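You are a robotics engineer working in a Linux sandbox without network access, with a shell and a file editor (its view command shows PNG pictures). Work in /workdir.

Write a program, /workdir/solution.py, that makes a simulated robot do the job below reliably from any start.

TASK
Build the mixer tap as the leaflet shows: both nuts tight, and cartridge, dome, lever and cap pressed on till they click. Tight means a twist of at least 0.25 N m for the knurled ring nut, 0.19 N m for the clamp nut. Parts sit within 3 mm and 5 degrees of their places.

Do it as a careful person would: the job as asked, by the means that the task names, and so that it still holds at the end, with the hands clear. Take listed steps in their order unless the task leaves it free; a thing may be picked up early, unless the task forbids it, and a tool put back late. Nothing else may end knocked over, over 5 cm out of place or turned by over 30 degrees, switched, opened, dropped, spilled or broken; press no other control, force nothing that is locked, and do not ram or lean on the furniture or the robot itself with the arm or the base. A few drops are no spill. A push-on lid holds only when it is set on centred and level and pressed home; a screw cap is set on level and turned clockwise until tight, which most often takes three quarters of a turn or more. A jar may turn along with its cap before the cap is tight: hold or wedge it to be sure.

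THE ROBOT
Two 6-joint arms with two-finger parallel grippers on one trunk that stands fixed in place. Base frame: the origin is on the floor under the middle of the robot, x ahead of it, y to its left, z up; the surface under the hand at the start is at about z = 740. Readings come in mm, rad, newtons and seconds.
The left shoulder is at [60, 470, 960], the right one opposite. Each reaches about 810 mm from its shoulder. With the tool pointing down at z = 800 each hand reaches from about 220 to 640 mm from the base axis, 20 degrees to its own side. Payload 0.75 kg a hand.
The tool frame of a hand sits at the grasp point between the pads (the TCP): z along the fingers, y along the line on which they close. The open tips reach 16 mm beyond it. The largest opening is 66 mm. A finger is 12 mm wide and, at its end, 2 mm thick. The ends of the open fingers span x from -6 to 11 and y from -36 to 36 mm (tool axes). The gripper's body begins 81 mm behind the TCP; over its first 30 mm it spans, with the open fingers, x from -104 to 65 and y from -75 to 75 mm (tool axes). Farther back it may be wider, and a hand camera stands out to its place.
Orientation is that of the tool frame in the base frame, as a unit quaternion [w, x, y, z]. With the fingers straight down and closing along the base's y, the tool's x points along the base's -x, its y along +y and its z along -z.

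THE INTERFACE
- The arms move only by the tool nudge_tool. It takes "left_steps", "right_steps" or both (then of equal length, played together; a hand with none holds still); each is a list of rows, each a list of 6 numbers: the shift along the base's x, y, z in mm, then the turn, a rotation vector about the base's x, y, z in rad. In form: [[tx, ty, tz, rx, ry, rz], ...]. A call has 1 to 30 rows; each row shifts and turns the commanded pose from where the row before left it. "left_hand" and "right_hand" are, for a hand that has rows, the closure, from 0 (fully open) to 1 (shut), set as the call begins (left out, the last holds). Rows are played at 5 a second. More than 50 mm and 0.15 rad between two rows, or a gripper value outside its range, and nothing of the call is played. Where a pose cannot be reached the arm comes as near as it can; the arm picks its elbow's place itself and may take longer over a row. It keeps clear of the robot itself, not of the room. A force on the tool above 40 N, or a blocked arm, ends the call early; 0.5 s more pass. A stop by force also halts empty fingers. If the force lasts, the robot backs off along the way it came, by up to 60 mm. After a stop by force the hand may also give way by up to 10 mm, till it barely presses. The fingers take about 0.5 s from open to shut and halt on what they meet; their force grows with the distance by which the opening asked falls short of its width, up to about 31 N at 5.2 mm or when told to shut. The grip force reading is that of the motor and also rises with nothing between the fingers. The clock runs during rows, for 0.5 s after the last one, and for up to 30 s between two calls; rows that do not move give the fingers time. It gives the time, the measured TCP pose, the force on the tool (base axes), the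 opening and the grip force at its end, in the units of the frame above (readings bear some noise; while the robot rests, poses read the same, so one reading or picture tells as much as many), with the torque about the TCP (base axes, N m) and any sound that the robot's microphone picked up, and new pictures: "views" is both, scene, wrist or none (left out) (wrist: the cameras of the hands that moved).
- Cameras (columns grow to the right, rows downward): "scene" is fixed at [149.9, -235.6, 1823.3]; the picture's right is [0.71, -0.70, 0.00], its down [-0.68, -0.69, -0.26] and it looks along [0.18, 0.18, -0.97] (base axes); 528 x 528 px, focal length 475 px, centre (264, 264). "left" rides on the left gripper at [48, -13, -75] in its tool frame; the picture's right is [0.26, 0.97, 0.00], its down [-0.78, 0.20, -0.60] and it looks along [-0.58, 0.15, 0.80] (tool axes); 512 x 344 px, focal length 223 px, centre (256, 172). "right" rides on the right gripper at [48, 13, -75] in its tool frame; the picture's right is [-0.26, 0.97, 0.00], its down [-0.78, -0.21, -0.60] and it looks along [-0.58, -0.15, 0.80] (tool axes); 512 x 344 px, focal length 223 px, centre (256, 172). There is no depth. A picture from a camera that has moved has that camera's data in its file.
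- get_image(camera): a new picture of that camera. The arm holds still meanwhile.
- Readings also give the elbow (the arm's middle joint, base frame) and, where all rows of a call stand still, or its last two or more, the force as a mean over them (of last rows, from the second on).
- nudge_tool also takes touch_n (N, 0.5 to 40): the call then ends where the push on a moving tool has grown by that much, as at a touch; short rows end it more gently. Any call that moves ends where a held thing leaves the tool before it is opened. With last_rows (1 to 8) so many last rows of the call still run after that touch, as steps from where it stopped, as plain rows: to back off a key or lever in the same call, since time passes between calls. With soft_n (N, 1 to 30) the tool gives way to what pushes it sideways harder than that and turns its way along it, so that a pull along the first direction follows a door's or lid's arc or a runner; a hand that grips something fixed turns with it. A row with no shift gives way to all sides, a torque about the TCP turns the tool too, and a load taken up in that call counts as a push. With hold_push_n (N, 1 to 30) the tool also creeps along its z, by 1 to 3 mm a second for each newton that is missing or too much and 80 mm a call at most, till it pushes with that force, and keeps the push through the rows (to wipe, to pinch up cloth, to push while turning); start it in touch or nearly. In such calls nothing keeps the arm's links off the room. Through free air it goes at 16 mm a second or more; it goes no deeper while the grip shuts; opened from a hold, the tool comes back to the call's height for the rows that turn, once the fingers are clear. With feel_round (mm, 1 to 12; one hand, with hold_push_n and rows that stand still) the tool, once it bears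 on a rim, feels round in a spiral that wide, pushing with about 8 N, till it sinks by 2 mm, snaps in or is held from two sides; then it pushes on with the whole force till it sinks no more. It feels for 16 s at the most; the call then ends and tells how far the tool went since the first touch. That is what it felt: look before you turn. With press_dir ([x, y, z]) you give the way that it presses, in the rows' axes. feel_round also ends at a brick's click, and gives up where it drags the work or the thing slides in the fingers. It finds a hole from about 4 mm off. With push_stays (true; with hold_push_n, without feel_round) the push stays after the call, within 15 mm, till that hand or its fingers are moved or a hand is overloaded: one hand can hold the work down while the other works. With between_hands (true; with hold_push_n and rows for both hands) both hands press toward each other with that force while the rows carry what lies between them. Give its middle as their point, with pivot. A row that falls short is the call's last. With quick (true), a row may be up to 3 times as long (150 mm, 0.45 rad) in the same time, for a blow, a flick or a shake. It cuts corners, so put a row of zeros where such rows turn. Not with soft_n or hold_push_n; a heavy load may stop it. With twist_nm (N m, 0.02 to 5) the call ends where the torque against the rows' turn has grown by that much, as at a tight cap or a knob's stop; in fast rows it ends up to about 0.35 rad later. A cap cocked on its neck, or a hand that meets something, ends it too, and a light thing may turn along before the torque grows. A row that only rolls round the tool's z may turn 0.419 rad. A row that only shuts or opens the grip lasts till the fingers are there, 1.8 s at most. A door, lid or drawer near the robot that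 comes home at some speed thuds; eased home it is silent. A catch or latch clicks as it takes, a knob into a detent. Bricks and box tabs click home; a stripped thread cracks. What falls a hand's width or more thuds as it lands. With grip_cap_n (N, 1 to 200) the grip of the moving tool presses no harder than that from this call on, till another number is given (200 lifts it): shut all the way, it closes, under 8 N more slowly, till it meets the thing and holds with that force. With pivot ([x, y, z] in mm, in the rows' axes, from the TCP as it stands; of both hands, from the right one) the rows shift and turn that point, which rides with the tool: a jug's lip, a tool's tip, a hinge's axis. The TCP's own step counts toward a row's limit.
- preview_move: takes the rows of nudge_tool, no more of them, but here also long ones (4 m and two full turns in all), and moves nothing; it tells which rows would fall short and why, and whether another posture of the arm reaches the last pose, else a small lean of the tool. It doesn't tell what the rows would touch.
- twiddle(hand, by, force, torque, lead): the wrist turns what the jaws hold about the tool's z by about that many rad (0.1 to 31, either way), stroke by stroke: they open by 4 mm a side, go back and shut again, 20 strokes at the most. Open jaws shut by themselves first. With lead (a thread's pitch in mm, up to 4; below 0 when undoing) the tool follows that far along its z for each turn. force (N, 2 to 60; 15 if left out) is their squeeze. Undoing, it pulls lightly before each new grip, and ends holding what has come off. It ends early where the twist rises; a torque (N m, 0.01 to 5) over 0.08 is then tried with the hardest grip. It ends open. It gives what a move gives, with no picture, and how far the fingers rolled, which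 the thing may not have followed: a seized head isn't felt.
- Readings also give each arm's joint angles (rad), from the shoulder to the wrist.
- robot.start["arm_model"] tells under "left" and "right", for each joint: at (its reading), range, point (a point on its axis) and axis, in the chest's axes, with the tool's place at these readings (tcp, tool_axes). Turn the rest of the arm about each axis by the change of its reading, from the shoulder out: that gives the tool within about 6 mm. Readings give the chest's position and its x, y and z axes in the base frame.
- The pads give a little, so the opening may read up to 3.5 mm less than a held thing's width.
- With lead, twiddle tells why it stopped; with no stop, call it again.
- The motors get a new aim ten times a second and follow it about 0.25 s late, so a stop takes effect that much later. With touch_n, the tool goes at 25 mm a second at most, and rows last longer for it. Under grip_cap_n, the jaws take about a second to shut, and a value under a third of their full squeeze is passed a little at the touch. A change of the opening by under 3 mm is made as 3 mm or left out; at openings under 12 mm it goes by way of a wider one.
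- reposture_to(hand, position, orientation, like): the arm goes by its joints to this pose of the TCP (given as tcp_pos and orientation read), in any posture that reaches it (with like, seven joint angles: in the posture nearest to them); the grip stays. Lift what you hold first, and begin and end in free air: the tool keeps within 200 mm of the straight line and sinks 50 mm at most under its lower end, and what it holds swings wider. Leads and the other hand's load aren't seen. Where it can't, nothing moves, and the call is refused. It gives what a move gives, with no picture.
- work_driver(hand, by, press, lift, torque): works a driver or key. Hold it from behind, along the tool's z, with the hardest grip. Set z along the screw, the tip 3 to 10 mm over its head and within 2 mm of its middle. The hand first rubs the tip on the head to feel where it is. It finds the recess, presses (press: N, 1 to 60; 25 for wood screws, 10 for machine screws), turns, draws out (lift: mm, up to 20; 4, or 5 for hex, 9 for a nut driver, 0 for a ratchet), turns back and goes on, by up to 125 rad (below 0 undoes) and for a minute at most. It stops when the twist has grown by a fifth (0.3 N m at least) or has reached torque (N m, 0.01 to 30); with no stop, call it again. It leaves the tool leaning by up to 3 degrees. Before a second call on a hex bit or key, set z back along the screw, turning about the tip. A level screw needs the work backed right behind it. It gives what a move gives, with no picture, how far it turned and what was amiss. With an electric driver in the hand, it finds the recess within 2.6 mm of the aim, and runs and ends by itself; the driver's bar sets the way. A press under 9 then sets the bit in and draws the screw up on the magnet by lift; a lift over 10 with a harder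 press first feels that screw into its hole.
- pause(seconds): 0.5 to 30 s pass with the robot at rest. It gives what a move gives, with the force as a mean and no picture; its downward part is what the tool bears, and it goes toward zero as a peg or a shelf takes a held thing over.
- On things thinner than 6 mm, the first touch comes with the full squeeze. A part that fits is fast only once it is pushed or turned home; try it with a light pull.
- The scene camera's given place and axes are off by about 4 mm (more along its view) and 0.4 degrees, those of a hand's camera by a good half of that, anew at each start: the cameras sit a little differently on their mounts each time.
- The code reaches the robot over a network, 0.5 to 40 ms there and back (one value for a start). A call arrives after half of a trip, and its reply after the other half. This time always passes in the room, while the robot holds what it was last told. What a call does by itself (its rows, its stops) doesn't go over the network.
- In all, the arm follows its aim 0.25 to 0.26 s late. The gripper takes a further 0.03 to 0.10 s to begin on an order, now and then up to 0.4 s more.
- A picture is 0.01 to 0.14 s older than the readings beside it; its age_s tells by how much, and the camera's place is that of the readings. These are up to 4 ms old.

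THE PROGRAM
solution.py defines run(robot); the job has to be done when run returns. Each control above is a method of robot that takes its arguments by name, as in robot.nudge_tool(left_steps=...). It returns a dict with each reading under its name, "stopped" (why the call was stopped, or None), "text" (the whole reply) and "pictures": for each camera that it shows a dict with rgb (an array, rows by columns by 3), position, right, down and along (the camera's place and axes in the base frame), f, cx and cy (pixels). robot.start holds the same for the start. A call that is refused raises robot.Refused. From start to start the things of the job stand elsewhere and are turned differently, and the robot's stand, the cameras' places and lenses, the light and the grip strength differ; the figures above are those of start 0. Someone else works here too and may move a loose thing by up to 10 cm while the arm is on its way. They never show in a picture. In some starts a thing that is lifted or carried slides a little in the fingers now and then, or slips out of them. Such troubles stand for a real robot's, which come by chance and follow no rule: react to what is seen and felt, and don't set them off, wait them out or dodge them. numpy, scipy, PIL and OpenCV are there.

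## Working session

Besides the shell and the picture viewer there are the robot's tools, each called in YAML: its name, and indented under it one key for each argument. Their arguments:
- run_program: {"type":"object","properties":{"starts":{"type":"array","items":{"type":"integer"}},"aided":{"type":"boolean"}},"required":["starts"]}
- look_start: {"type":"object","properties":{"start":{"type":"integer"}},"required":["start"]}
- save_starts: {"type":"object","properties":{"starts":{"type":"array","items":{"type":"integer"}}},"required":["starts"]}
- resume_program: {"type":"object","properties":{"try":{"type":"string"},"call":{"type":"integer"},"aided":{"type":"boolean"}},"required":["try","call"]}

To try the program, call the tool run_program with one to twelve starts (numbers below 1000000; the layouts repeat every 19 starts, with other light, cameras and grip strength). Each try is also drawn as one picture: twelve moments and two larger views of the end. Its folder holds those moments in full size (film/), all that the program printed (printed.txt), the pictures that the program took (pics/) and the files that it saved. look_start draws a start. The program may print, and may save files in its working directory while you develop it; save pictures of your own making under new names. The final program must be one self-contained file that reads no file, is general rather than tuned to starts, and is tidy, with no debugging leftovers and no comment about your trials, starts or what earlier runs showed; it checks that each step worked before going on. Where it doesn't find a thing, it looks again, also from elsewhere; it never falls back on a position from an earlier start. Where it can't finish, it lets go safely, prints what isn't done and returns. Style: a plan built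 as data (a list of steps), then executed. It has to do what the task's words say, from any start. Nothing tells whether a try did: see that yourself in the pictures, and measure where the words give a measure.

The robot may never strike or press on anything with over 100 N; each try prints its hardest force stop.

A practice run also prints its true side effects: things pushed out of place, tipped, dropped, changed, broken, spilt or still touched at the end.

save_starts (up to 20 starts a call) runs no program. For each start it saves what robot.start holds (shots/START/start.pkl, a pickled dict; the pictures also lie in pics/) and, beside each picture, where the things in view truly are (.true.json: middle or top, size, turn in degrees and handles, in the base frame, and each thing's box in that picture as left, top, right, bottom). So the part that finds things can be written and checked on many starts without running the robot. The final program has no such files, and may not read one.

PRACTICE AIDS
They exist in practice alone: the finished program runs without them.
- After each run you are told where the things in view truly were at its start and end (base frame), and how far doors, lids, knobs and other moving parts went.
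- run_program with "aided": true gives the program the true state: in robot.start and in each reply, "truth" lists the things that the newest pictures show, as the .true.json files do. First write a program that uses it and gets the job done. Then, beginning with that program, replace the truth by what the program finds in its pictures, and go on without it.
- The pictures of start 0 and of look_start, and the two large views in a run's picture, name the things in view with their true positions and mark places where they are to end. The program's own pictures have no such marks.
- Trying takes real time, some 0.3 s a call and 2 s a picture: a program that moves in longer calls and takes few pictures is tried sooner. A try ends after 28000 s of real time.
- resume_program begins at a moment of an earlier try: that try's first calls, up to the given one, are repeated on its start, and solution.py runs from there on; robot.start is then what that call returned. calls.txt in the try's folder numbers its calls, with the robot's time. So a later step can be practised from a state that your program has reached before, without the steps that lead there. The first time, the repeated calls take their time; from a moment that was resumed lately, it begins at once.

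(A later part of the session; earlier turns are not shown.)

```bash
cd /workdir; cat src/d_vision.py src/e_kin.py src/f_fit.py src/g_arm.py
```

```text
# ---------------------------------------------------------------- pictures and edges

# One finger in the tool frame, y counted outward from its pad: the blade and the bulge behind it.
FINGER_HULLS = [
    np.array([(x, y, z) for x, z, deep in ((5, 17, 3), (-6, 17, 3), (-28, -53, 27), (12, -29, 27)) for y in (0, deep)], float),
    np.array([(x, y, z) for x, z in ((12, -29), (20, -35), (23, -44), (23, -60), (10, -70), (-28, -53), (-28, -74))
              for y in (0, 27)], float)]


@dataclass
class Edges:
    """Points of a model, and the edges in a picture that they were matched with."""
    points: np.ndarray
    normals: np.ndarray
    targets: np.ndarray
    weights: np.ndarray
    strengths: np.ndarray
    rows: np.ndarray
    sought: float       # the weight of all points that should have shown


def tinted(slopes, tints):
    """How much of a change in colour goes toward the tints."""
    return np.minimum(norm(slopes), np.where(norm(tints) > 0, (slopes * tints).sum(-1), np.inf))


class Picture:
    def __init__(self, data):
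        self.rgb = data["rgb"]
        self.image = cv2.GaussianBlur(self.rgb.astype(np.float32), (0, 0), 0.7)
        self.f, self.centre = data["f"], np.array([data["cx"], data["cy"]]) - 0.5
        axes = Rotation.from_matrix(np.c_[data["right"], data["down"], data["along"]]).as_matrix()
        self.camera = self.given = Pose(data["position"], axes)
        self.free = np.ones(self.rgb.shape[:2], np.uint8)

    def mask_fingers(self, tool, opening):
        self.free[:] = 1
        for side, hull in itertools.product((1, -1), FINGER_HULLS):
            corners = self.project(tool((hull + Y * opening / 2) * [1, side, 1]))
            cv2.fillConvexPoly(self.free, cv2.convexHull(corners.astype(np.int32)), 0)
        self.free = cv2.erode(self.free, np.ones((7, 7), np.uint8))

    def project(self, points):
        d = (points - self.camera.p) @ self.camera.R
        return np.clip(self.centre + self.f * d[..., :2] / np.maximum(d[..., 2:], 1e-3), -3000, 3000)

    def sample(self, pixels, image=None):
        """The image's values at any array of pixel places."""
        image = self.image if image is None else image
        flat = pixels.reshape(-1, 2).astype(np.float32)
        padded = np.zeros((len(flat) // 512 + 1, 512, 2), np.float32)
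        padded.reshape(-1, 2)[:len(flat)] = flat
        values = cv2.remap(image, padded, None, cv2.INTER_LINEAR, borderMode=cv2.BORDER_CONSTANT)
        return values.reshape(-1, *image.shape[2:])[:len(flat)].reshape(pixels.shape[:-1] + image.shape[2:])

    def shows(self, pixels):
        inside = np.all((pixels > 3) & (pixels < np.array(self.free.shape[::-1]) - 4), axis=-1)
        return inside & (self.sample(pixels, self.free) > 0)

    @functools.lru_cache(24)
    def slopes(self, blur):
        """How each colour's logarithm changes per pixel, to the right and downward."""
        image = cv2.GaussianBlur(np.log(self.image + 12), (0, 0), blur)
        return [cv2.Sobel(image, cv2.CV_32F, *way, scale=1 / 8) * self.free[..., None] for way in ((1, 0), (0, 1))]

    def rise(self, blur, pixels, normals, tints):
        """How steeply the picture takes on the tints, going inward across an outline."""
        slope = -sum(self.sample(pixels, self.slopes(blur)[k]) * normals[..., k:k + 1] for k in (0, 1))
        return tinted(slope, tints)

    def expect(self, thing, others=()):
        """The visible pieces of a thing's outline: points, pixels, ways out and along, weights, rows of its wires."""
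        wires, eye = thing.shape.wires, thing.pose.inv(self.camera.p)
        points, out, shown = outline(wires, eye)
        rows = np.flatnonzero(shown & self.shows(self.project(thing.pose(points))))
        rows = rows[~thing.shape.hides(Shape.beside(wires, points, out)[rows], eye)]
        points, out = thing.pose(points), out @ thing.pose.R.T
        for other in others:
            if other is not thing and len(rows):
                back = other.pose.inv
                rows = rows[~other.shape.hides(back(points[rows] + out[rows]), back(self.camera.p))]
        points, out, wires = points[rows], out[rows], wires[rows]
        pixels = self.project(points)
        along = self.project(points + wires[:, 3:6] @ thing.pose.R.T * 0.1) - pixels
        weights = np.minimum(norm(along) * 10 * wires[:, 17] / 5, 1)
        along = unit(along)
        normals = along[:, ::-1] * [1, -1]
        normals *= np.sign(((self.project(points + out * 0.1) - pixels) * normals).sum(1, keepdims=True))
        return points, pixels, normals, along, weights, rows

    def match(self, thing, span, others=()):
        """Seeks, within span pixels across each visible piece of a thing's outline, the best edge."""
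        points, pixels, normals, along, weights, rows = self.expect(thing, others)
        offsets, wires = np.arange(-span - 1, span + 1.1, 0.5), thing.shape.wires[rows]
        places = pixels[:, None] + normals[:, None] * offsets[:, None]
        profile = sum(self.sample(places + along[:, None] * k) for k in (-1.5, 0, 1.5)) / 3
        slope, offsets, tint = profile[:, :-2] - profile[:, 2:], offsets[1:-1], wires[:, None, 12:15]
        rise = tinted(slope, tint)
        peak = (rise[:, 1:-1] >= rise[:, :-2]) & (rise[:, 1:-1] > rise[:, 2:])
        merit = rise[:, 1:-1] * peak * np.exp(-(offsets[1:-1] / span) ** 2)
        best, each = merit.argmax(1) + 1, np.arange(len(rows))
        before, at, after = (rise[each, best + k] for k in (-1, 0, 1))
        across = offsets[best] + np.clip(0.25 * (before - after) / np.minimum(before - 2 * at + after, -1e-6), -0.5, 0.5)
        targets = pixels + normals * across[:, None]
        good = (merit[each, best - 1] > 0) & (at > 3.5) & self.shows(targets)
        trust = weights * at ** 2 / (at ** 2 + 36)
        return Edges(points[good], normals[good], targets[good], trust[good], at[good], rows[good], weights.sum())

    def misfit(self, points, edges, scale):
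        """The edges' distances from the points (pixels), their robust weights, and the pixels per mm of shift."""
        miss = ((edges.targets - self.project(points)) * edges.normals).sum(1)
        d = (points - self.camera.p) @ self.camera.R
        pull = self.f / d[:, 2:] * np.c_[edges.normals, -(edges.normals * d[:, :2]).sum(1) / d[:, 2]]
        return miss, edges.weights * 0.3 / (scale ** 2 + miss ** 2), pull @ self.camera.R.T


# ---------------------------------------------------------------- kinematics

class Linkage:
    """An arm as its motors see it. Angles: azimuth, upper arm from upright, elbow, forearm roll, wrist pitch, roll."""

    REAL = [0, 1, 3, 4, 5, 6]

    def __init__(self, model, chest):
        points, axes = np.array(model["point"]), np.array(model["axis"])
        self.shoulder = points[1] + chest
        self.upper, self.fore, self.hand = (norm(b - a) for a, b in
                                            ((points[1], points[3]), (points[3], points[5]), (points[5], model["tcp"])))
        mirror = np.sign(axes[0, 2])
        self.signs = np.array([mirror, 1, 1, mirror, 1, mirror])
        crank = math.radians(angle(Z, points[3] - points[1])) - model["at"][1]
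        self.zeros = np.array([0, crank, -crank, 0, 0, 0])
        self.limits = np.sort([self.angles(side) for side in np.array(model["range"]).T], axis=0)

    def angles(self, readings):
        return np.array(readings)[self.REAL] * self.signs + self.zeros

    def chain(self, q):
        """Each joint's axis and a point on it, and the tool's pose."""
        R, p, axes, points = np.eye(3), self.shoulder, [], []
        for axis, value, length in zip((Z, Y, Y, Z, Y, Z), q, (0, self.upper, self.fore, 0, self.hand, 0)):
            axes.append(R @ axis)
            points.append(p)
            R = R @ turn(axis * value)
            p = p + R[:, 2] * length
        return np.array(axes), np.array(points), Pose(p, R)

    def stretch(self, pose):
        """How far the wrist is from the shoulder, short of the arm's full length (mm, below 0 out of reach)."""
        return self.upper + self.fore - norm(pose.p - self.hand * pose.z - self.shoulder)

    def solve(self, pose):
        """The angles for a pose, with the elbow up and the wrist not flipped."""
        x, y, z = pose.p - self.hand * pose.z - self.shoulder
        d = min(math.hypot(x, y, z), self.upper + self.fore - 1e-3)
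        azimuth, lean = math.atan2(y, x), math.atan2(math.hypot(x, y), z)
        at_shoulder, at_wrist = (math.acos(np.clip((a * a + d * d - b * b) / (2 * a * d), -1, 1))
                                 for a, b in ((self.upper, self.fore), (self.fore, self.upper)))
        M = (turn(Z * azimuth) @ turn(Y * (lean + at_wrist))).T @ pose.R
        return np.array([azimuth, lean - at_shoulder, at_shoulder + at_wrist, math.atan2(M[1, 2], M[0, 2]),
                         math.acos(np.clip(M[2, 2], -1, 1)), math.atan2(M[2, 1], -M[2, 0])])

    def jacobian(self, q):
        axes, points, tool = self.chain(q)
        return np.c_[np.cross(axes, tool.p - points), axes].T


class Calibration:
    """How the true arm differs from its readings: joint zeros, the seat of its base, the seat of its camera."""

    SPREAD = np.r_[np.radians([0.8, 0.6, 0.7, 2.5, 2, 2.8]), 12, 12, 3, np.radians([0.5] * 2), 2.5, 2.5, 4, np.radians([0.2] * 3)]

    def __init__(self, linkage):
        self.linkage = linkage
        self.values = np.zeros(len(self.SPREAD))

    def correction(self, q):
        """Takes what is read at the angles q to where it truly is."""
        axes, points, _ = self.linkage.chain(q)
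        fix = Pose()
        for axis, point, zero in zip(axes[::-1], points[::-1], self.values[5::-1]):
            fix = fix.turned(turn(axis * zero), point)
        return fix.turned(turn([*self.values[9:11], 0]), self.linkage.shoulder).shifted(self.values[6:9])

    def true(self, read):
        return self.correction(self.linkage.solve(read)) @ read

    def angles(self, true):
        """The readings at which the tool is truly at this pose."""
        seat = Pose().turned(turn([*self.values[9:11], 0]), self.linkage.shoulder).shifted(self.values[6:9])
        return self.linkage.solve(seat.inv @ true) - self.values[:6]

    def place(self, picture):
        """Puts a hand camera's picture where it was truly taken."""
        fix = self.correction(picture.angles)
        picture.camera = fix @ picture.given @ Pose(self.values[11:14], turn(self.values[14:]))
        picture.tool = fix @ picture.read

    def slopes(self, picture, points, pull):
        """How the points' pixels follow each value."""
        axes, pivots, _ = self.linkage.chain(picture.angles + self.values[:6])
        camera = picture.camera
        joints = [(pull * np.cross(axis, points - pivot)).sum(1) for axis, pivot in zip(axes, pivots)]
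        arm = np.c_[np.transpose(joints), pull, np.cross(points - self.linkage.shoulder, pull)[:, :2]]
        return -np.c_[arm, pull @ camera.R, np.cross(points - camera.p, pull) @ camera.R]


# ---------------------------------------------------------------- fitting models to pictures

ON_A_SURFACE = (15, 15, 0.01, 0.001, 0.001, 15)   # how far a pose may be off: x, y, z in mm, turns about them in degrees


def stiffness(spread):
    return np.diag(1 / np.r_[spread[:3], np.radians(spread[3:])] ** 2)


def nudged(pose, step):
    return Pose(pose.p + step[:3], turn(step[3:]) @ pose.R)


def offset(pose, origin):
    return np.r_[pose.p - origin.p, turn_of(pose.R @ origin.R.T)]


def agreement(picture, edges, within=0.9):
    """The weight of the matched edges that lie on the model's outline."""
    miss = picture.misfit(edges.points, edges, 1)[0]
    return (edges.weights * np.exp(-(miss / within) ** 4)).sum()


def fit(thing, pictures, spread, spans=(6, 4, 3, 2), others=(), guess=None):
    """Moves a thing onto its edges in the pictures. Returns the share of its outline that was found there."""
    guess = thing.pose if guess is None else guess
    prior = spread if np.ndim(spread) == 2 else stiffness(spread)
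    for span in spans:
        matched, back = [(p, p.match(thing, span, others)) for p in pictures], thing.pose.inv
        local = [back(edges.points) for _, edges in matched]
        for _ in range(3):
            normal, push = prior.copy(), -prior @ offset(thing.pose, guess)
            for (picture, edges), points in zip(matched, local):
                edges.points = thing.pose(points)
                miss, weight, pull = picture.misfit(edges.points, edges, max(0.4, span * 0.2))
                slopes = np.c_[pull, np.cross(edges.points - thing.pose.p, pull)]
                normal += slopes.T @ (slopes * weight[:, None])
                push += slopes.T @ (weight * miss)
            thing.pose = nudged(thing.pose, np.linalg.solve(normal, push))
    for (_, edges), points in zip(matched, local):
        edges.points = thing.pose(points)
    return sum(agreement(*m) for m in matched) / (sum(edges.sought for _, edges in matched) + 3)


def calibrate(calibration, pictures, fixed, loose, spans):
    """Adjusts a calibration, and the loose things with it, till the pictures' edges fit. Returns the share that does."""
    count, things = len(calibration.values), fixed + loose
    guesses, size = [thing.pose for thing in loose], len(calibration.values) + 6 * len(loose)
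    slots = {thing: slice(count + 6 * k, count + 6 * k + 6) for k, thing in enumerate(loose)}
    for span in spans:
        matched = [(p, t, p.match(t, span, things)) for p in pictures for t in things]
        local = [thing.pose.inv(edges.points) for _, thing, edges in matched]
        for _ in range(3):
            normal, push = np.zeros((size, size)), np.zeros(size)
            normal[:count, :count] = np.diag(calibration.SPREAD ** -2.0)
            push[:count] = -calibration.values / calibration.SPREAD ** 2
            for (thing, slot), guess in zip(slots.items(), guesses):
                normal[slot, slot] = stiffness(ON_A_SURFACE)
                push[slot] = -normal[slot, slot] @ offset(thing.pose, guess)
            for (picture, thing, edges), points in zip(matched, local):
                edges.points = thing.pose(points)
                miss, weight, pull = picture.misfit(edges.points, edges, max(0.4, span * 0.2))
                slopes = np.zeros((len(miss), size))
                slopes[:, :count] = calibration.slopes(picture, edges.points, pull)
                if thing in slots:
                    slopes[:, slots[thing]] = np.c_[pull, np.cross(edges.points - thing.pose.p, pull)]
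                normal += slopes.T @ (slopes * weight[:, None])
                push += slopes.T @ (weight * miss)
            step = np.linalg.solve(normal, push)
            calibration.values = calibration.values + step[:count]
            for thing, slot in slots.items():
                thing.pose = nudged(thing.pose, step[slot])
            for picture in pictures:
                calibration.place(picture)
    return sum(agreement(p, edges) for p, _, edges in matched) / (sum(edges.sought for *_, edges in matched) + 3)


def rough_calibration(calibration, pictures, things):
    """Tries the wrist's joint zeros on a grid, for the best fit of the things' outlines in blurred pictures."""
    degrees = np.arange(-7.5, 7.6, 1.5)
    zeros = np.radians(grid(degrees, degrees, degrees[1:-1] * 1.3))
    scores = -0.5 * ((zeros / calibration.SPREAD[3:6]) ** 2).sum(1) * 0.1
    for picture in pictures:
        axes, pivots, _ = calibration.linkage.chain(picture.angles)
        turns = Rotation.from_rotvec(zeros @ axes[3:]).as_matrix()
        for thing in things:
            points, _, normals, _, weights, rows = picture.expect(thing)
            moved = np.einsum("nj,hjk->hnk", points - pivots[4], turns) + pivots[4]
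            rise = picture.rise(3.0, picture.project(moved), normals, thing.shape.wires[rows, 12:15])
            scores += (np.clip(rise * 25, 0, 1) * weights).sum(1)
    calibration.values[3:6] = zeros[scores.argmax()]
    for picture in pictures:
        calibration.place(picture)


# ---------------------------------------------------------------- the arms

class Play:
    """By how much each joint's command must lead it: for its sag, and for its play either way. Learnt on the way.

    The state: the commanded pose's unknown offset (shift in the base frame, turn in the tool frame),
    and for each joint the sag per mm of lever, a passing bias, and half the play.
    """

    WIDTH = np.radians([0.12, 0.62, 0.38, 0.14, 0.17, 0.15])
    SAG = np.radians([0, 3.0, 1.3, 1.5, 1.3, 0]) / 1000
    STIFFNESS = np.array([350, 320, 450, 60, 80, 7]) * 1000.0     # N mm per rad
    BIAS, SLIP = math.radians(0.16), math.radians(0.13)

    def __init__(self, linkage):
        self.linkage = linkage
        self.state = np.r_[np.zeros(6), self.SAG, np.zeros(6), self.WIDTH]
        self.doubt = np.diag(np.r_[np.zeros(6), self.SAG * 0.2, np.full(6, self.BIAS), self.WIDTH * 0.2] ** 2)

    @property
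    def width(self):
        return self.state[18:]

    def terms(self, q, side):
        """The leads as a linear function of the state, and the tool's motion (turn in its own frame) per joint."""
        axes, points, tool = self.linkage.chain(q)
        motion = np.c_[np.cross(axes, tool.p - points), axes @ tool.R].T
        weight = np.array([tool.p, 0.35 * points[2] + 0.65 * points[4], points[4], tool.p, tool.p, tool.p])
        levers = (axes * np.cross(weight - points, Z)).sum(1)
        return np.c_[-np.linalg.inv(motion), np.diag(levers), np.eye(6), np.diag(side * np.ones(6))], motion

    def lead(self, q, side=0):
        return self.terms(q, side)[0] @ self.state

    def restart(self, q):
        """Returns the command that holds the arm where it stands, of which little is known."""
        self.state[:6], self.doubt[:6], self.doubt[:, :6] = 0, 0, 0
        spread = self.terms(q, 0)[1] * (self.WIDTH + np.radians([0.1, 0, 0, 0.1, 0.1, 1]))
        self.doubt[:6, :6] = spread @ spread.T
        return q + self.lead(q)

    def learn(self, q, lead, way, went, travel):
        keep = np.ones(24)
        keep[12:18] = math.exp(-4 * travel - 0.02)
        self.state, self.doubt = self.state * keep, self.doubt * np.outer(keep, keep) + np.diag(1 - keep ** 2) * self.BIAS ** 2
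        side = np.where(went, way, np.sign(lead - self.lead(q)))
        for joint, slope in enumerate(self.terms(q, side)[0]):
            surprise, spread = lead[joint] - slope @ self.state, self.doubt @ slope
            if went[joint] or surprise * side[joint] > 0:
                gain = spread / (slope @ spread + self.SLIP ** 2)
                self.state, self.doubt = self.state + gain * surprise, self.doubt - np.outer(gain, spread)
        self.state[18:] = np.clip(self.width, self.WIDTH * 0.4, self.WIDTH * 1.7)


class Arm:
    """One arm. Poses are true poses of its TCP, angles are readings. Its commands are made joint by joint."""

    NOTCH = math.radians(0.088)     # the finest step of a joint's command

    def __init__(self, robot, hand):
        self.robot, self.hand, self.fellow = robot, hand, None
        self.linkage = Linkage(robot.start["arm_model"][hand], np.array(robot.start["chest position"]))
        self.calibration, self.play = Calibration(self.linkage), Play(self.linkage)
        self.load = None
        self.sounds, self.tone = [], None
        self.note(robot.start)
        self.lose_command()

    def note(self, reply):
        w, x, y, z = reply[self.hand + "_orientation"]
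        self.read = Pose(reply[self.hand + "_tcp_pos"], Rotation.from_quat([x, y, z, w]).as_matrix())
        self.q = self.linkage.solve(self.read)
        self.opening, self.reply = reply[self.hand + "_gripper_width"], reply
        self.force = np.array(reply[self.hand + "_wrist_force"])

    def lose_command(self):
        """After a control has moved the command by itself, takes it to be where the arm stands."""
        self.command = self.play.restart(self.q)

    @property
    def pose(self):
        return self.calibration.true(self.read)

    def reaches(self, pose, spare=8.0):
        q = self.calibration.angles(pose)
        inside = np.all((q > self.linkage.limits[0] + 0.15) & (q < self.linkage.limits[1] - 0.15)) and q[4] > 0.3
        return inside and self.spare(pose) > spare

    def spare(self, pose):
        return self.linkage.stretch(pose.shifted(-self.calibration.values[6:9])) - 3

    def drawn_in(self, pose, spare=10.0):
        """A pose, shifted level toward the shoulder if it is beyond reach."""
        for _ in range(3):
            way = unit((self.linkage.shoulder - pose.p + self.linkage.hand * pose.z) * [1, 1, 0])
            pose = pose.shifted(way * max(0, spare - self.spare(pose)))
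        return pose

    def azimuth(self, point):
        return bearing(point - self.linkage.shoulder)

    def call(self, control, **arguments):
        reply = getattr(self.robot, control)(**arguments)
        for arm in (self, self.fellow):
            arm.note(reply)
        self.sounds += [text for text in reply["text"].splitlines() if text.startswith("heard")]
        return reply

    def send(self, commands, closure=None, **options):
        """Plays joint commands, one a row. Returns why they were cut short, or None."""
        rows, last = [], self.linkage.chain(self.command)[2]
        for command in commands:
            pose = self.linkage.chain(command)[2]
            row = offset(pose, last)
            parts = int(max(norm(row[:3]) / 49, norm(row[3:]) / 0.148)) + 1
            rows, last = rows + [(row / parts).tolist()] * parts, pose
        if closure is not None:
            options[self.hand + "_hand"] = closure
        for first in range(0, len(rows), 30):
            stopped = self.call("nudge_tool", **{self.hand + "_steps": rows[first:first + 30]}, **options)["stopped"]
            if stopped:
                self.lose_command()
                return stopped
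        self.command = commands[-1]
        return None

    def follow(self, path, free=True, **options):
        """Takes the joints along a path of angles. In free air, learns from it where their play lies."""
        start, last, since, way, commands = self.q, self.q, self.q, np.zeros(6), []
        side = (self.command - self.q - self.play.lead(self.q)) / self.play.width
        for q in path:
            moves = abs(q - last) > self.NOTCH * 0.8
            since = np.where(moves & (np.sign(q - last) != way), last, since)
            way, last = np.where(moves, np.sign(q - last), way), np.where(moves, q, last)
            side = np.where(moves, way, side)
            commands.append(last + self.play.lead(last, side))
        stopped = self.send(commands + commands[-1:], **options)
        if free and not stopped:
            went = way * (self.q - since) > self.NOTCH
            self.play.learn(self.q, self.command - self.q, way, went, norm((self.q - start)[:5]))
        return stopped

    def bearing_on(self, goal, force, tip=(0, 0, 0)):
        """The command with which the tool, held at a pose, bears on its point `tip` with a force."""
        q = self.calibration.angles(goal)
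        yields = self.slopes(tip)[:3].T @ force / Play.STIFFNESS
        return q + yields + self.play.lead(q, np.sign(yields) * [0, 1, 0, 0, 0, 0])

    def line(self, goal, pace, start=None):
        """The angles along a straight way to a pose, with rows of at most `pace` mm."""
        start = self.pose if start is None else start
        distance, degrees = start.gap(goal)
        count = int(max(distance, degrees * 4) / pace) + 1
        return [self.calibration.angles(start.toward(goal, (k + 1) / count)) for k in range(count)]

    def sweep(self, goal, start=None):
        """The angles along a way to a pose on which each joint turns evenly."""
        start, end = self.q if start is None else start, self.calibration.angles(goal)
        count = int(np.max(abs(end - start) / [0.07, 0.08, 0.08, 0.12, 0.12, 0.13])) + 2
        return list(np.linspace(start, end, count + 1)[1:])

    def slopes(self, tip):
        """How a point of the tool shifts, and the tool turns, with each joint."""
        slopes = self.linkage.jacobian(self.q + self.calibration.values[:6])
        slopes[:3] += np.cross(slopes[3:].T, self.pose.R @ tip).T
        return slopes

    def settle(self, goal, within=0.7, tip=(0, 0, 0), tries=6, height=0.5):
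        """Corrects the pose, by the joints that do it best, till the tool's point `tip` is in place."""
        weights = np.r_[1, 1, height, 40, 40, 20]
        for _ in range(tries):
            pose = self.pose
            miss = np.r_[goal(tip) - pose(tip), turn_of(goal.R @ pose.R.T)] * weights
            if norm(miss[:3]) < within and norm(miss[3:]) < within * 1.2 or self.force[2] > 11:
                break
            slopes, options = self.slopes(tip) * weights[:, None], []
            for used in itertools.product((0, 1), repeat=6):
                step = np.linalg.lstsq(slopes * used, miss, rcond=None)[0]
                options.append((norm(slopes @ step - miss) ** 2 + ((slopes * used * Play.SLIP) ** 2).sum(), step))
            self.follow([self.q + min(options[1:], key=lambda option: option[0])[1]])

    def go(self, path):
        if self.follow(path):
            raise Trouble(f"the {self.hand} arm was stopped: {self.reply['stopped']}")

    def move(self, goal, pace=25.0):
        self.go(self.line(goal, pace))

    def relax(self):
        """Takes off any push."""
        self.send([self.q + self.play.lead(self.q)] * 2)

    def wiggle(self, first, last, tip=(0, 0, 0)):
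        """Leads the tool's tip twice round, by the wrist alone, on a radius that goes from first to last (mm)."""
        wrist = np.linalg.pinv(self.slopes(tip)[[0, 1, 5], 3:])
        turns = np.arange(1, 15) * (2 * np.pi / 7.4) + np.random.uniform(0, 2 * np.pi)
        circle = np.linspace(first, last, len(turns))[:, None] * np.c_[np.cos(turns), np.sin(turns), 0 * turns]
        return self.send([self.command + np.r_[0, 0, 0, wrist @ shift] for shift in circle] + [self.command] * 2)

    def open(self, opening):
        if abs(self.opening - opening) > 1.5:
            self.send([self.command] * 3, 1 - opening / 66)

    def shut(self):
        self.send([self.command] * 5, 1.0)

    def look(self):
        self.send([self.command], views="wrist")
        picture = Picture(self.reply["pictures"][self.hand])
        picture.read, picture.angles, picture.board_tone = self.read, self.q, self.tone
        self.calibration.place(picture)
        picture.mask_fingers(picture.tool, self.opening)
        return picture
```

```bash
cd /workdir; cat src/h_space.py src/i_find.py src/j_grasp.py
```

```text
# ---------------------------------------------------------------- the workplace as a map of heights

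LOW, HIGH = np.array([-260.0, -480.0]), np.array([260.0, 480.0])    # the mapped area, in the board's frame


class Relief:
    """The height of what stands at each place on and around the board."""

    CELL = 2.0
    SIZE = ((HIGH - LOW) / CELL).astype(int)

    def __init__(self, board, heights=None):
        self.board, self.scale = board, np.float32(np.c_[board.R.T[:2, :2], board.inv.p[:2] - LOW] / self.CELL)
        self.heights = np.full(self.SIZE, TABLE_Z, np.float32) if heights is None else heights

    def cells(self, points):
        """The numbers of the cells under points."""
        rows, columns = (np.clip(points[..., 0] * a + points[..., 1] * b + c, 0, size - 1).astype(np.int32)
                         for (a, b, c), size in zip(self.scale, self.SIZE))
        return rows * np.int32(self.SIZE[1]) + columns

    def places(self):
        """The middle of each cell, at its height."""
        local = LOW + (grid(*map(np.arange, self.SIZE)) + 0.5) * self.CELL
        return np.c_[self.board(np.c_[local, 0 * local[:, 0]])[:, :2], self.heights.ravel()].reshape(*self.SIZE, 3)

    def at(self, points):
        return self.heights.take(self.cells(points))

    def plus(self, things, margin=0):
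        """This relief with things added, each made wider by the margin."""
        tops = np.zeros_like(self.heights)
        for thing in things:
            points = thing.pose(thing.shape.surface(1.5))
            np.maximum.at(tops.reshape(-1), self.cells(points), np.float32(points[:, 2]))
        return Relief(self.board, np.maximum(self.heights, widened(tops, margin)))

    def lift(self, points):
        """By how much a body's points would have to rise to be clear of it."""
        return (self.at(points) - points[..., 2]).max(-1)


def widened(image, margin):
    """An image's high values spread by a margin (mm), or its low ones if that is negative."""
    size = 2 * round(abs(margin) / Relief.CELL) + 1
    disc = cv2.getStructuringElement(cv2.MORPH_ELLIPSE, (size, size))
    return (cv2.dilate if margin > 0 else cv2.erode)(image, disc, borderValue=0)


def bare_ground(board):
    ground = Relief(board)
    local = board.inv(Relief(board).places)[..., :2]
    for block in BOARD.solids:
        ground.heights[np.all((local > block.low[:2]) & (local < block.high[:2]), -1)] = BOARD_Z + block.high[2]
    return ground


def come_to_rest(shape, centres, axes, ground, strides=(14, 14, 14, 14, 7, 7, 3.5, 2, 1)):
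    """Tips a shape, from each of the axes, till its centre of mass lies lowest at each of the places. Returns poses."""
    points = (shape.surface(min(shape.radius / 6, 10)) - shape.centre).astype(np.float32)
    centres, axes = np.float32(np.multiply(centres, [1, 1, 0])), np.array(axes, np.float32)
    ways = [ground.board.R @ about(Z, yaw) @ X for yaw in range(0, 360, 45)]
    heights = ground.lift(points @ axes.swapaxes(1, 2) + centres[:, None])
    busy = np.arange(len(axes))
    for k, stride in enumerate(strides):
        tried = np.array([about(way, stride) for way in ways], np.float32)[:, None] @ axes[busy]
        lifts = ground.lift(points @ tried.swapaxes(2, 3) + centres[busy, None])
        best, each = lifts.argmin(0), np.arange(len(busy))
        lower = lifts[best, each] < heights[busy] - 0.02
        axes[busy[lower]], heights[busy[lower]] = tried[best, each][lower], lifts[best, each][lower]
        busy = busy[lower] if strides[k + 1:k + 2] == (stride,) else np.arange(len(axes))
    return [Pose(centre + Z * height - R @ shape.centre, R) for centre, height, R in zip(centres, heights, axes)]


@functools.cache
def stances(name):
    """The ways in which a part can lie on a flat top (z = 0), as poses with its centre of mass over the origin."""
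    shape, flat = SHAPES[name], Relief(Pose(), np.zeros(Relief.SIZE, np.float32))
    axes = [np.eye(3), about(X, 90), about(X, -90), about(X, 180)]
    poses = come_to_rest(shape, np.zeros((4, 3)), axes, flat, (4, 4, 4, 4, 2, 2, 1, 1, 0.5, 0.5) * (name in POINTED))
    return dict(zip(("upright", "on its side", "on its other side", "upside down"), poses))


# ---------------------------------------------------------------- finding things

PALE, BLACK, WHITE, SCARLET, YELLOW, AZURE, BARE, EVERY = range(8)
COLOURS = {"base seal": BLACK, "cap": BLACK, "slide ring": WHITE, "limiter ring": SCARLET, "clamp nut": YELLOW, "cartridge": AZURE}
LEAFLET_FOOT = np.array([(0, y, 0) for y in np.linspace(-210, 210, 40)])
LEAFLET_SLOPE = 2.1     # the steepest that it stands


def find_board(pictures):
    """Tries the board's outline all over the table."""
    shifts, options = grid(np.arange(-200, 201, 8), np.arange(-280, 281, 10), [0]), []
    for yaw in range(-30, 31, 3):
        board, scores = Thing("board", BOARD, Pose([430, 0, BOARD_Z], about(Z, yaw))), 0
        for picture in pictures:
            points, _, normals, _, weights, rows = (values[::5] for values in picture.expect(board))
            rise = picture.rise(2.0, picture.project(points + shifts[:, None]), normals, BOARD.wires[rows, 12:15])
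            scores = scores + np.clip(rise * 16, 0, 1) @ weights
        options.append((scores.max(), board.pose.shifted(shifts[scores.argmax()])))
    board.pose = max(options, key=lambda option: option[0])[1]
    return board, fit(board, pictures, ON_A_SURFACE, (8, 5, 3, 2))


def tones(colours):
    """Redness, blueness and lightness."""
    red, green, blue = np.moveaxis(np.log(colours + 4), -1, 0)
    return np.stack([red - green, blue - green, green], -1)


def board_tone(pictures, board):
    points = board.pose(grid(steps(-95, 95, 10), steps(-330, 330, 10), [0]))
    return np.median(np.concatenate([tones(p.sample(p.project(points)))[p.shows(p.project(points))] for p in pictures]), 0)


class Haze:
    """For each point in the space over the table: the share of the pictures that show each colour there."""

    LAYER, LAYERS = 6.0, 15

    def __init__(self, pictures, ground):
        self.ground, (rows, columns) = ground, Relief.SIZE
        votes = np.zeros((2, self.LAYERS, rows, columns, 4), np.float32)
        for picture in pictures:
            red, blue, light = np.moveaxis(tones(picture.image) - picture.board_tone, -1, 0)
            grey = (red > 0.075) & (red < 0.32) & (blue > -0.4)
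            masks = np.stack([(red > 0.075) & (red < 0.6) & (blue > -0.7), grey & (light < 0.2), grey & (light > 0.65), red > 0.7,
                              (blue < -0.7) & (red < 0.7), blue > 0.15, (red < 0.075) & (abs(blue + 0.1) < 0.25), red < 9], -1)
            rays = unit(np.c_[grid(*map(np.arange, red.shape))[:, ::-1] - picture.centre, np.full(red.size, picture.f)])
            weight = np.clip(-rays @ picture.camera.R[2] - 0.45, 0, 1).reshape(red.shape) * widened(picture.free, -12)
            masks = masks * np.float32(weight[..., None] * (250 / (picture.camera.p[2] - TABLE_Z)) ** 2)
            halves = [np.ascontiguousarray(half) for half in np.split(masks, 2, -1)]
            lens = np.array([[picture.f, 0, picture.centre[0]], [0, picture.f, picture.centre[1]], Z]) @ picture.camera.R.T
            for layer in range(self.LAYERS):
                first = ground.board([*LOW + Relief.CELL / 2, TABLE_Z - BOARD_Z + layer * self.LAYER]) - picture.camera.p
                plane = lens @ np.c_[ground.board.R[:, 1::-1] * Relief.CELL, first]
                ahead = np.uint8(plane[2, 0] * np.arange(columns) + plane[2, 1] * np.arange(rows)[:, None] > -plane[2, 2])
                for total, half in zip(votes, halves):
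                    seen = cv2.warpPerspective(half, plane, (columns, rows), flags=cv2.WARP_INVERSE_MAP | cv2.INTER_NEAREST)
                    cv2.add(total[layer], seen, total[layer], ahead)
        votes = np.moveaxis(votes, -1, 1).reshape(8, self.LAYERS, rows, columns)
        self.shares = votes[:EVERY] / (votes[EVERY] + 0.01)
        self.shares[PALE] *= TABLE_Z + self.LAYER * np.arange(self.LAYERS)[:, None, None] > ground.heights - 2

    def voxels(self, points):
        layers = np.clip(np.rint((points[..., 2] - TABLE_Z) / self.LAYER), 0, self.LAYERS - 1).astype(np.int32)
        return layers * np.int32(Relief.SIZE.prod()) + self.ground.cells(points)

    def contrast(self, colour, points, ways, across=((-2.5, 4),)):
        """How much more of a colour there is inside an outline than outside."""
        inside, outside = (sum(self.shares[colour].take(self.voxels(points + k * ways)) for k in side) for side in zip(*across))
        return (inside - outside).mean(-1) / len(across)

    def rate(self, colour, shape, wires, poses):
        origins, axes = np.array([pose.p for pose in poses]), np.array([pose.R.T for pose in poses])
        points, ways, _ = outline(wires, axes[:, :, 2] * 400 + shape.centre)
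        return self.contrast(colour, points @ axes + origins[:, None], ways @ axes, ((-1.5, 2), (-3.5, 5)))

    def scan(self, colour, points, ways, places):
        """The mean contrast of an outline about the origin, when it is put at each of the places."""
        origin, shares = self.ground.board([1, 1, TABLE_Z - BOARD_Z]), self.shares[colour]
        inside, outside = (self.voxels(origin + points + k * ways) - self.voxels(origin) for k in (-2.5, 4))
        voxels = self.voxels(places)[:, None]
        return (shares.take(voxels + inside, mode="clip") - shares.take(voxels + outside, mode="clip")).mean(1)


def find_leaflet(haze):
    """The leaflet's foot, a pale straight edge behind the board. Returns the heights of the leaflet."""
    ground, options = haze.ground, []
    places = ground.board(grid(steps(105, 250, 3), steps(-200, 200, 8), [TABLE_Z - BOARD_Z]))
    ends = np.array([(x, y, 1.7 * x) for x in (5, 10, 15, 20) for y in (-210, 210)])
    points, ways = np.r_[LEAFLET_FOOT, ends], np.r_[LEAFLET_FOOT * 0 - X, unit(ends * Y)] * 1.5
    for yaw in np.arange(-24, 24.1, 1.5):
        R = ground.board.R @ about(Z, yaw)
        scores = haze.contrast(PALE, points @ R.T + places[:, None], ways @ R.T)
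        options.append((scores.max(), Pose(places[scores.argmax()], R)))
    score, foot = max(options, key=lambda option: option[0])
    local = foot.inv(ground.places)
    return np.float32(TABLE_Z + np.clip(local[..., 0] * LEAFLET_SLOPE, 0, 280) * (abs(local[..., 1]) < 220) * (score > 0.15))


def find_table(haze):
    """Which cells lie over the table, near enough to the board."""
    bare = widened(widened(np.uint8(haze.shares[BARE, 1] > 0.7), -10), 10)
    hull = cv2.convexHull(max(cv2.findContours(bare, cv2.RETR_EXTERNAL, cv2.CHAIN_APPROX_SIMPLE)[0], key=cv2.contourArea))
    return widened(cv2.fillConvexPoly(np.zeros_like(bare), hull, 1), -8) * (abs(haze.ground.board.inv(haze.ground.places)[..., 1]) < 430)


def skyline(shape, axes, colour, count=48):
    """The numbers of some wires that show from above and border on the colour."""
    eye = axes.T @ Z * 400 + shape.centre
    points, ways, shown = outline(shape.wires, eye)
    beside = Shape.beside(shape.wires, points, ways)
    shown &= (colour == PALE) | np.all(shape.wires[:, 12:15] == shape.wires[0, 12:15], 1)
    rows = np.flatnonzero(shown & ~shape.hides(beside, eye) & (shape.depth(beside + 3.5 * ways) < 0))
    lengths = np.cumsum(shape.wires[rows, 17])
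    return rows[np.searchsorted(lengths, np.linspace(0, lengths[-1], count, endpoint=False))]


def guesses(name, haze, free):
    """For each stance of a part the poses, at rest, in which it fits the haze best. `free` marks the cells to try."""
    shape, colour, ground = SHAPES[name], COLOURS.get(name, PALE), haze.ground
    hazy = widened((haze.shares[colour, :11].max(0) > 0.5) * free, min(shape.radius, 28))
    places = ground.places[::2, ::2][(hazy * free)[::2, ::2] > 0]
    for stance, rest in stances(name).items():
        if stance == "on its other side" and name not in POINTED or stance == "upside down" and name in EITHER_WAY_UP:
            continue
        wires, spins = shape.wires[skyline(shape, rest.R, colour)], name in POINTED or "side" in stance
        points, ways, _ = outline(wires, rest.R[2] * 400 + shape.centre)
        turns = np.array([about(Z, yaw) for yaw in np.arange(0, 360, min(15, 700 / shape.radius) if spins else 360)])
        scores = np.array([haze.scan(colour, rest(points) @ R.T, ways @ (R @ rest.R).T, places) for R in turns])
        which, where = np.unravel_index(np.argsort(-scores, None)[:200 if spins else 2000], scores.shape)
        if not len(where):
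            return
        poses = come_to_rest(shape, places[where], turns[which] @ rest.R, ground)
        scores = haze.rate(colour, shape, wires, poses)
        marks = np.array([pose([shape.centre, shape.centre + 45 * Z] + [-shape.radius * X] * (name in POINTED)) for pose in poses])
        for _ in range(2 + (stance == "upright") * (1 + 2 * (colour == PALE))):
            best = scores.argmax()
            if scores[best] > 0.06:
                yield poses[best]
            scores[norm(marks - marks[best]).max(1) < max(12, shape.radius / 3)] = 0


def best_views(thing, pictures, count):
    """The pictures that show most of a thing's outline."""
    points = thing.pose(thing.shape.wires[::6, :3])
    merits = [(p.shows(p.project(points)) / norm(points - p.camera.p)).sum() for p in pictures]
    return [pictures[k] for k in np.argsort(merits)[::-1][:count] if merits[k] > 0]


def sharpness(shape, poses, pictures):
    """For each of many poses of a shape, how well the pictures show its outline there."""
    wires = shape.wires[::1 + len(shape.wires) // 90]
    origins, axes = np.array([pose.p for pose in poses])[:, None], np.array([pose.R.T for pose in poses])
    found, sought = 0, 1
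    for picture in pictures:
        eyes = np.array([pose.inv(picture.camera.p) for pose in poses])
        points, ways, shown = outline(wires, eyes)
        middle = len(poses) // 2
        shown &= ~shape.hides(Shape.beside(wires, points[middle], ways[middle]), eyes[middle])
        pixels = picture.project(points @ axes + origins)
        normals = unit(picture.project((points + ways * 0.1) @ axes + origins) - pixels)
        rise, weights = np.maximum(picture.rise(1.3, pixels, normals, wires[:, 12:15]), 0), shown * picture.shows(pixels) * wires[:, 17]
        found, sought = found + (rise / (rise + 0.08) * weights).sum(1), sought + weights.sum(1)
    return found / sought


def polish(thing, pictures, ground):
    """Slides and turns a part, at rest, to where its outline is sharpest."""
    shape = thing.shape
    for stride in (8, 8, 4) * (thing.name in POINTED) + (3, 3, 1.5):
        spins = thing.name in POINTED or abs(thing.pose.z[2]) < 0.3
        near = grid([-stride, 0, stride], [-stride, 0, stride], [-stride, 0, stride] if spins else [0])
        axes = [about(Z, k * 50 / shape.radius) @ thing.pose.R for k in near[:, 2]]
        poses = come_to_rest(shape, thing.centre + near, axes, ground, (8, 8, 4, 2, 1))
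        thing.pose = poses[sharpness(shape, poses, pictures).argmax()]


def lies_flat(thing):
    return any(abs(angle(thing.pose.z, Z) - angle(rest.z, Z)) < 1.5 for rest in stances(thing.name).values())


def examine(thing, pictures, ground, others=()):
    """Fits a part that lies at rest. Returns the share of its outline that is seen, and how much outline that is."""
    polish(thing, pictures, ground)
    if lies_flat(thing):
        share = fit(thing, pictures, (3, 3, 0.2, 0.1, 0.1, 5), (3, 2, 2), others)
    else:
        share = fit(thing, pictures, (3, 3, 2, 6, 6, 6), (5, 4, 3, 2, 2), others)
    return share, sum(p.expect(thing, others)[4].sum() for p in pictures)


def clash(a, b):
    near = norm(a.centre - b.centre) < a.shape.radius + b.shape.radius
    if not near:
        return False
    points = b.pose.inv(a.pose(a.shape.surface(4)))
    return norm(a.centre - b.centre) < 20 or (b.shape.depth(points) > 0).mean() > 0.04


def find_parts(names, pictures, haze, free, known):
    """Returns those of the named parts that are found in the free cells, clear of the known things."""
    found = []
    haze.shares[:BARE] *= free
    for family in (COLOURS, POINTED, [name for name in names if name not in [*COLOURS, *POINTED]]):
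        options, taken = [], Relief(haze.ground.board).plus(known[1:] + found, 6).heights > TABLE_Z
        for name in (name for name in dict.fromkeys(names) if name in family):
            for pose in guesses(name, haze, free * ~taken):
                thing = Thing(name, SHAPES[name], pose)
                if not any(clash(thing, other) for other in known[1:] + found):
                    options.append((*examine(thing, best_views(thing, pictures, 5), haze.ground, known[:2]), thing))
        OPTIONS.extend(options)
        for share, amount, thing in sorted(options, key=lambda option: (0.3 - option[0]) * option[1] ** 0.4):
            wanted = names.count(thing.name) > sum(other.name == thing.name for other in found)
            if share > 0.3 and wanted and not any(clash(thing, other) for other in known[1:] + found):
                found.append(thing)
    return found


# ---------------------------------------------------------------- ways to hold the parts

TIP = 16.0          # the finger tips lie this far beyond the TCP
HOUSING = [Block((-32, -77, -200), (32, 77, -72)), Block((-118, -32, -160), (-30, 32, -78)), Block((25, -32, -110), (68, 32, -60))]
FINGER = np.array([(-75, -28, 24, 28), (-45, -28, 24, 28), (-28, -20, 14, 25), (-15, -14, 12, 14), (0, -8, 10, 6),
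                   (TIP, -6, 6, 3)])      # z, least and greatest x, thickness


def facing(yaw, lean=0.0):
    """The tool's axes when its camera looks toward the bearing `yaw`, and its fingers lean that way."""
    return about(Z, yaw) @ about(Y, -lean) @ DOWN


@functools.cache
def gripper(opening):
    """Points on the gripper, in the tool frame, and how far each should stay above things."""
    levels = np.r_[np.arange(TIP, -30, -5.0), np.arange(-35, -75, -10.0)]
    low, high, thick = (np.interp(levels, FINGER[:, 0], FINGER[:, k]) for k in (1, 2, 3))
    fingers = [np.c_[x, side * (opening / 2 + y), levels]
               for side in (1, -1) for x in (low, (low + high) / 2, high) for y in (0 * thick, thick)]
    points = np.concatenate(fingers + [block.surface(16) for block in HOUSING])
    return np.float32(points), np.float32(np.interp(points[:, 2], [-60, -10, 5], [7, 2, -1]))


@dataclass(eq=False)
class Pinch:
    """A round stretch of a part, from height `low` to `high` along an axis, that the fingers can close on."""
    width: float        # as the opening reads when it is held
    low: float
    high: float
    beyond: float       # how far the tips go past the middle of their touch
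    spins: tuple = tuple(range(0, 360, 15))
    leans: tuple = tuple(range(-175, 181, 5))
    axis: Pose = Pose()
    aside: float = 0.0  # for a ring's wall: its distance from the axis

    @property
    def opening(self):
        return min(66, round(self.width + (14 if self.aside else 20)))

    def tool(self, spin, lean):
        R = facing(spin, lean)
        room = -self.beyond * R[2, 2] + math.copysign(6 * R[2, 0], -R[2, 2])
        height = np.clip((self.low if R[2, 2] <= 0 else self.high) + room, self.low, self.high)
        return self.axis @ Pose(Z * height + R @ [0, self.aside, self.beyond - TIP], R)


# The first pinch of a part is the one with which it goes on the tap.
PINCHES = {
    "base seal": [Pinch(4.5, 0.3, 4.5, 3.5, leans=tuple(range(-40, 41, 5)), aside=25.5)],
    "base ring": [Pinch(57, 1.5, 9, 5)],
    "slide ring": [Pinch(53.5, 0.8, 6.2, 4)],
    "spout": [Pinch(55, 43.5, 54, 6, spins=(45, 60, 75, 90, 105, 120, 135, 225, 240, 255, 270, 285, 300, 315),
                    leans=tuple(range(-35, 36, 5))),
              Pinch(21, 33, 33, 10, tuple(range(0, 360, 5)), (-90, 90), Pose(PIPE[0], swing(Z, PIPE[1] - PIPE[0])))],
    "ring nut": [Pinch(54.5, 2.5, 10.5, 6)],
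    "cartridge": [Pinch(22.5, 40, 49, 6, leans=tuple(range(-35, 36, 5))), Pinch(33, 20, 34, 10)],
    "clamp nut": [Pinch(47.5, 6, 18, 10)],
    "limiter ring": [Pinch(30.5, 1, 7.2, 4)],
    "dome": [Pinch(54.5, 8, 22, 10)],
    "lever": [Pinch(43, 4, 17, 10)],
    "cap": [Pinch(22.6, 1.2, 8.5, 4)],
}


@dataclass(eq=False)
class Grasp:
    pinch: Pinch
    lean: int
    tool: Pose      # in the part's frame
    kind: tuple     # grasps of one kind differ only by a turn of a round part about its axis


@functools.cache
def grasps(name):
    found, shape = [], SHAPES[name]
    for number, pinch in enumerate(PINCHES[name]):
        points = gripper(pinch.opening)[0]
        points = np.r_[points, points[points[:, 2] > 0] - Z * 12]
        for spin, lean in itertools.product(pinch.spins, pinch.leans):
            tool = pinch.tool(spin, lean)
            if name not in POINTED or shape.depth(tool(points)).max() < -1.5:
                found.append(Grasp(pinch, lean, tool, (number, lean, spin * (name in POINTED))))
    return found


def slant(pose):
    """How far a tool is from pointing straight down (degrees)."""
    return math.degrees(math.acos(np.clip(-pose.R[2, 2], -1, 1)))


def backed(tool, distance):
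    return tool.shifted(-tool.z * distance)


def clears(relief, tool, opening):
    points, margins = gripper(opening)
    points = tool(points)
    return (relief.at(points) + margins - points[:, 2]).max() < 0


@functools.cache
def set_down_grasps(name, stance):
    """The grasps with which a part can be set down on a flat top, in a stance."""
    rest, usable = stances(name)[stance], []
    for grasp in grasps(name):
        tool, (points, margins) = rest @ grasp.tool, gripper(grasp.pinch.opening)
        level = abs(tool.R[2, 1]) < (0.8 if name in POINTED else 0.05)
        if level and slant(tool) < 56 and (tool(points)[:, 2] - margins).min() > 0:
            usable.append(grasp)
    return usable
```

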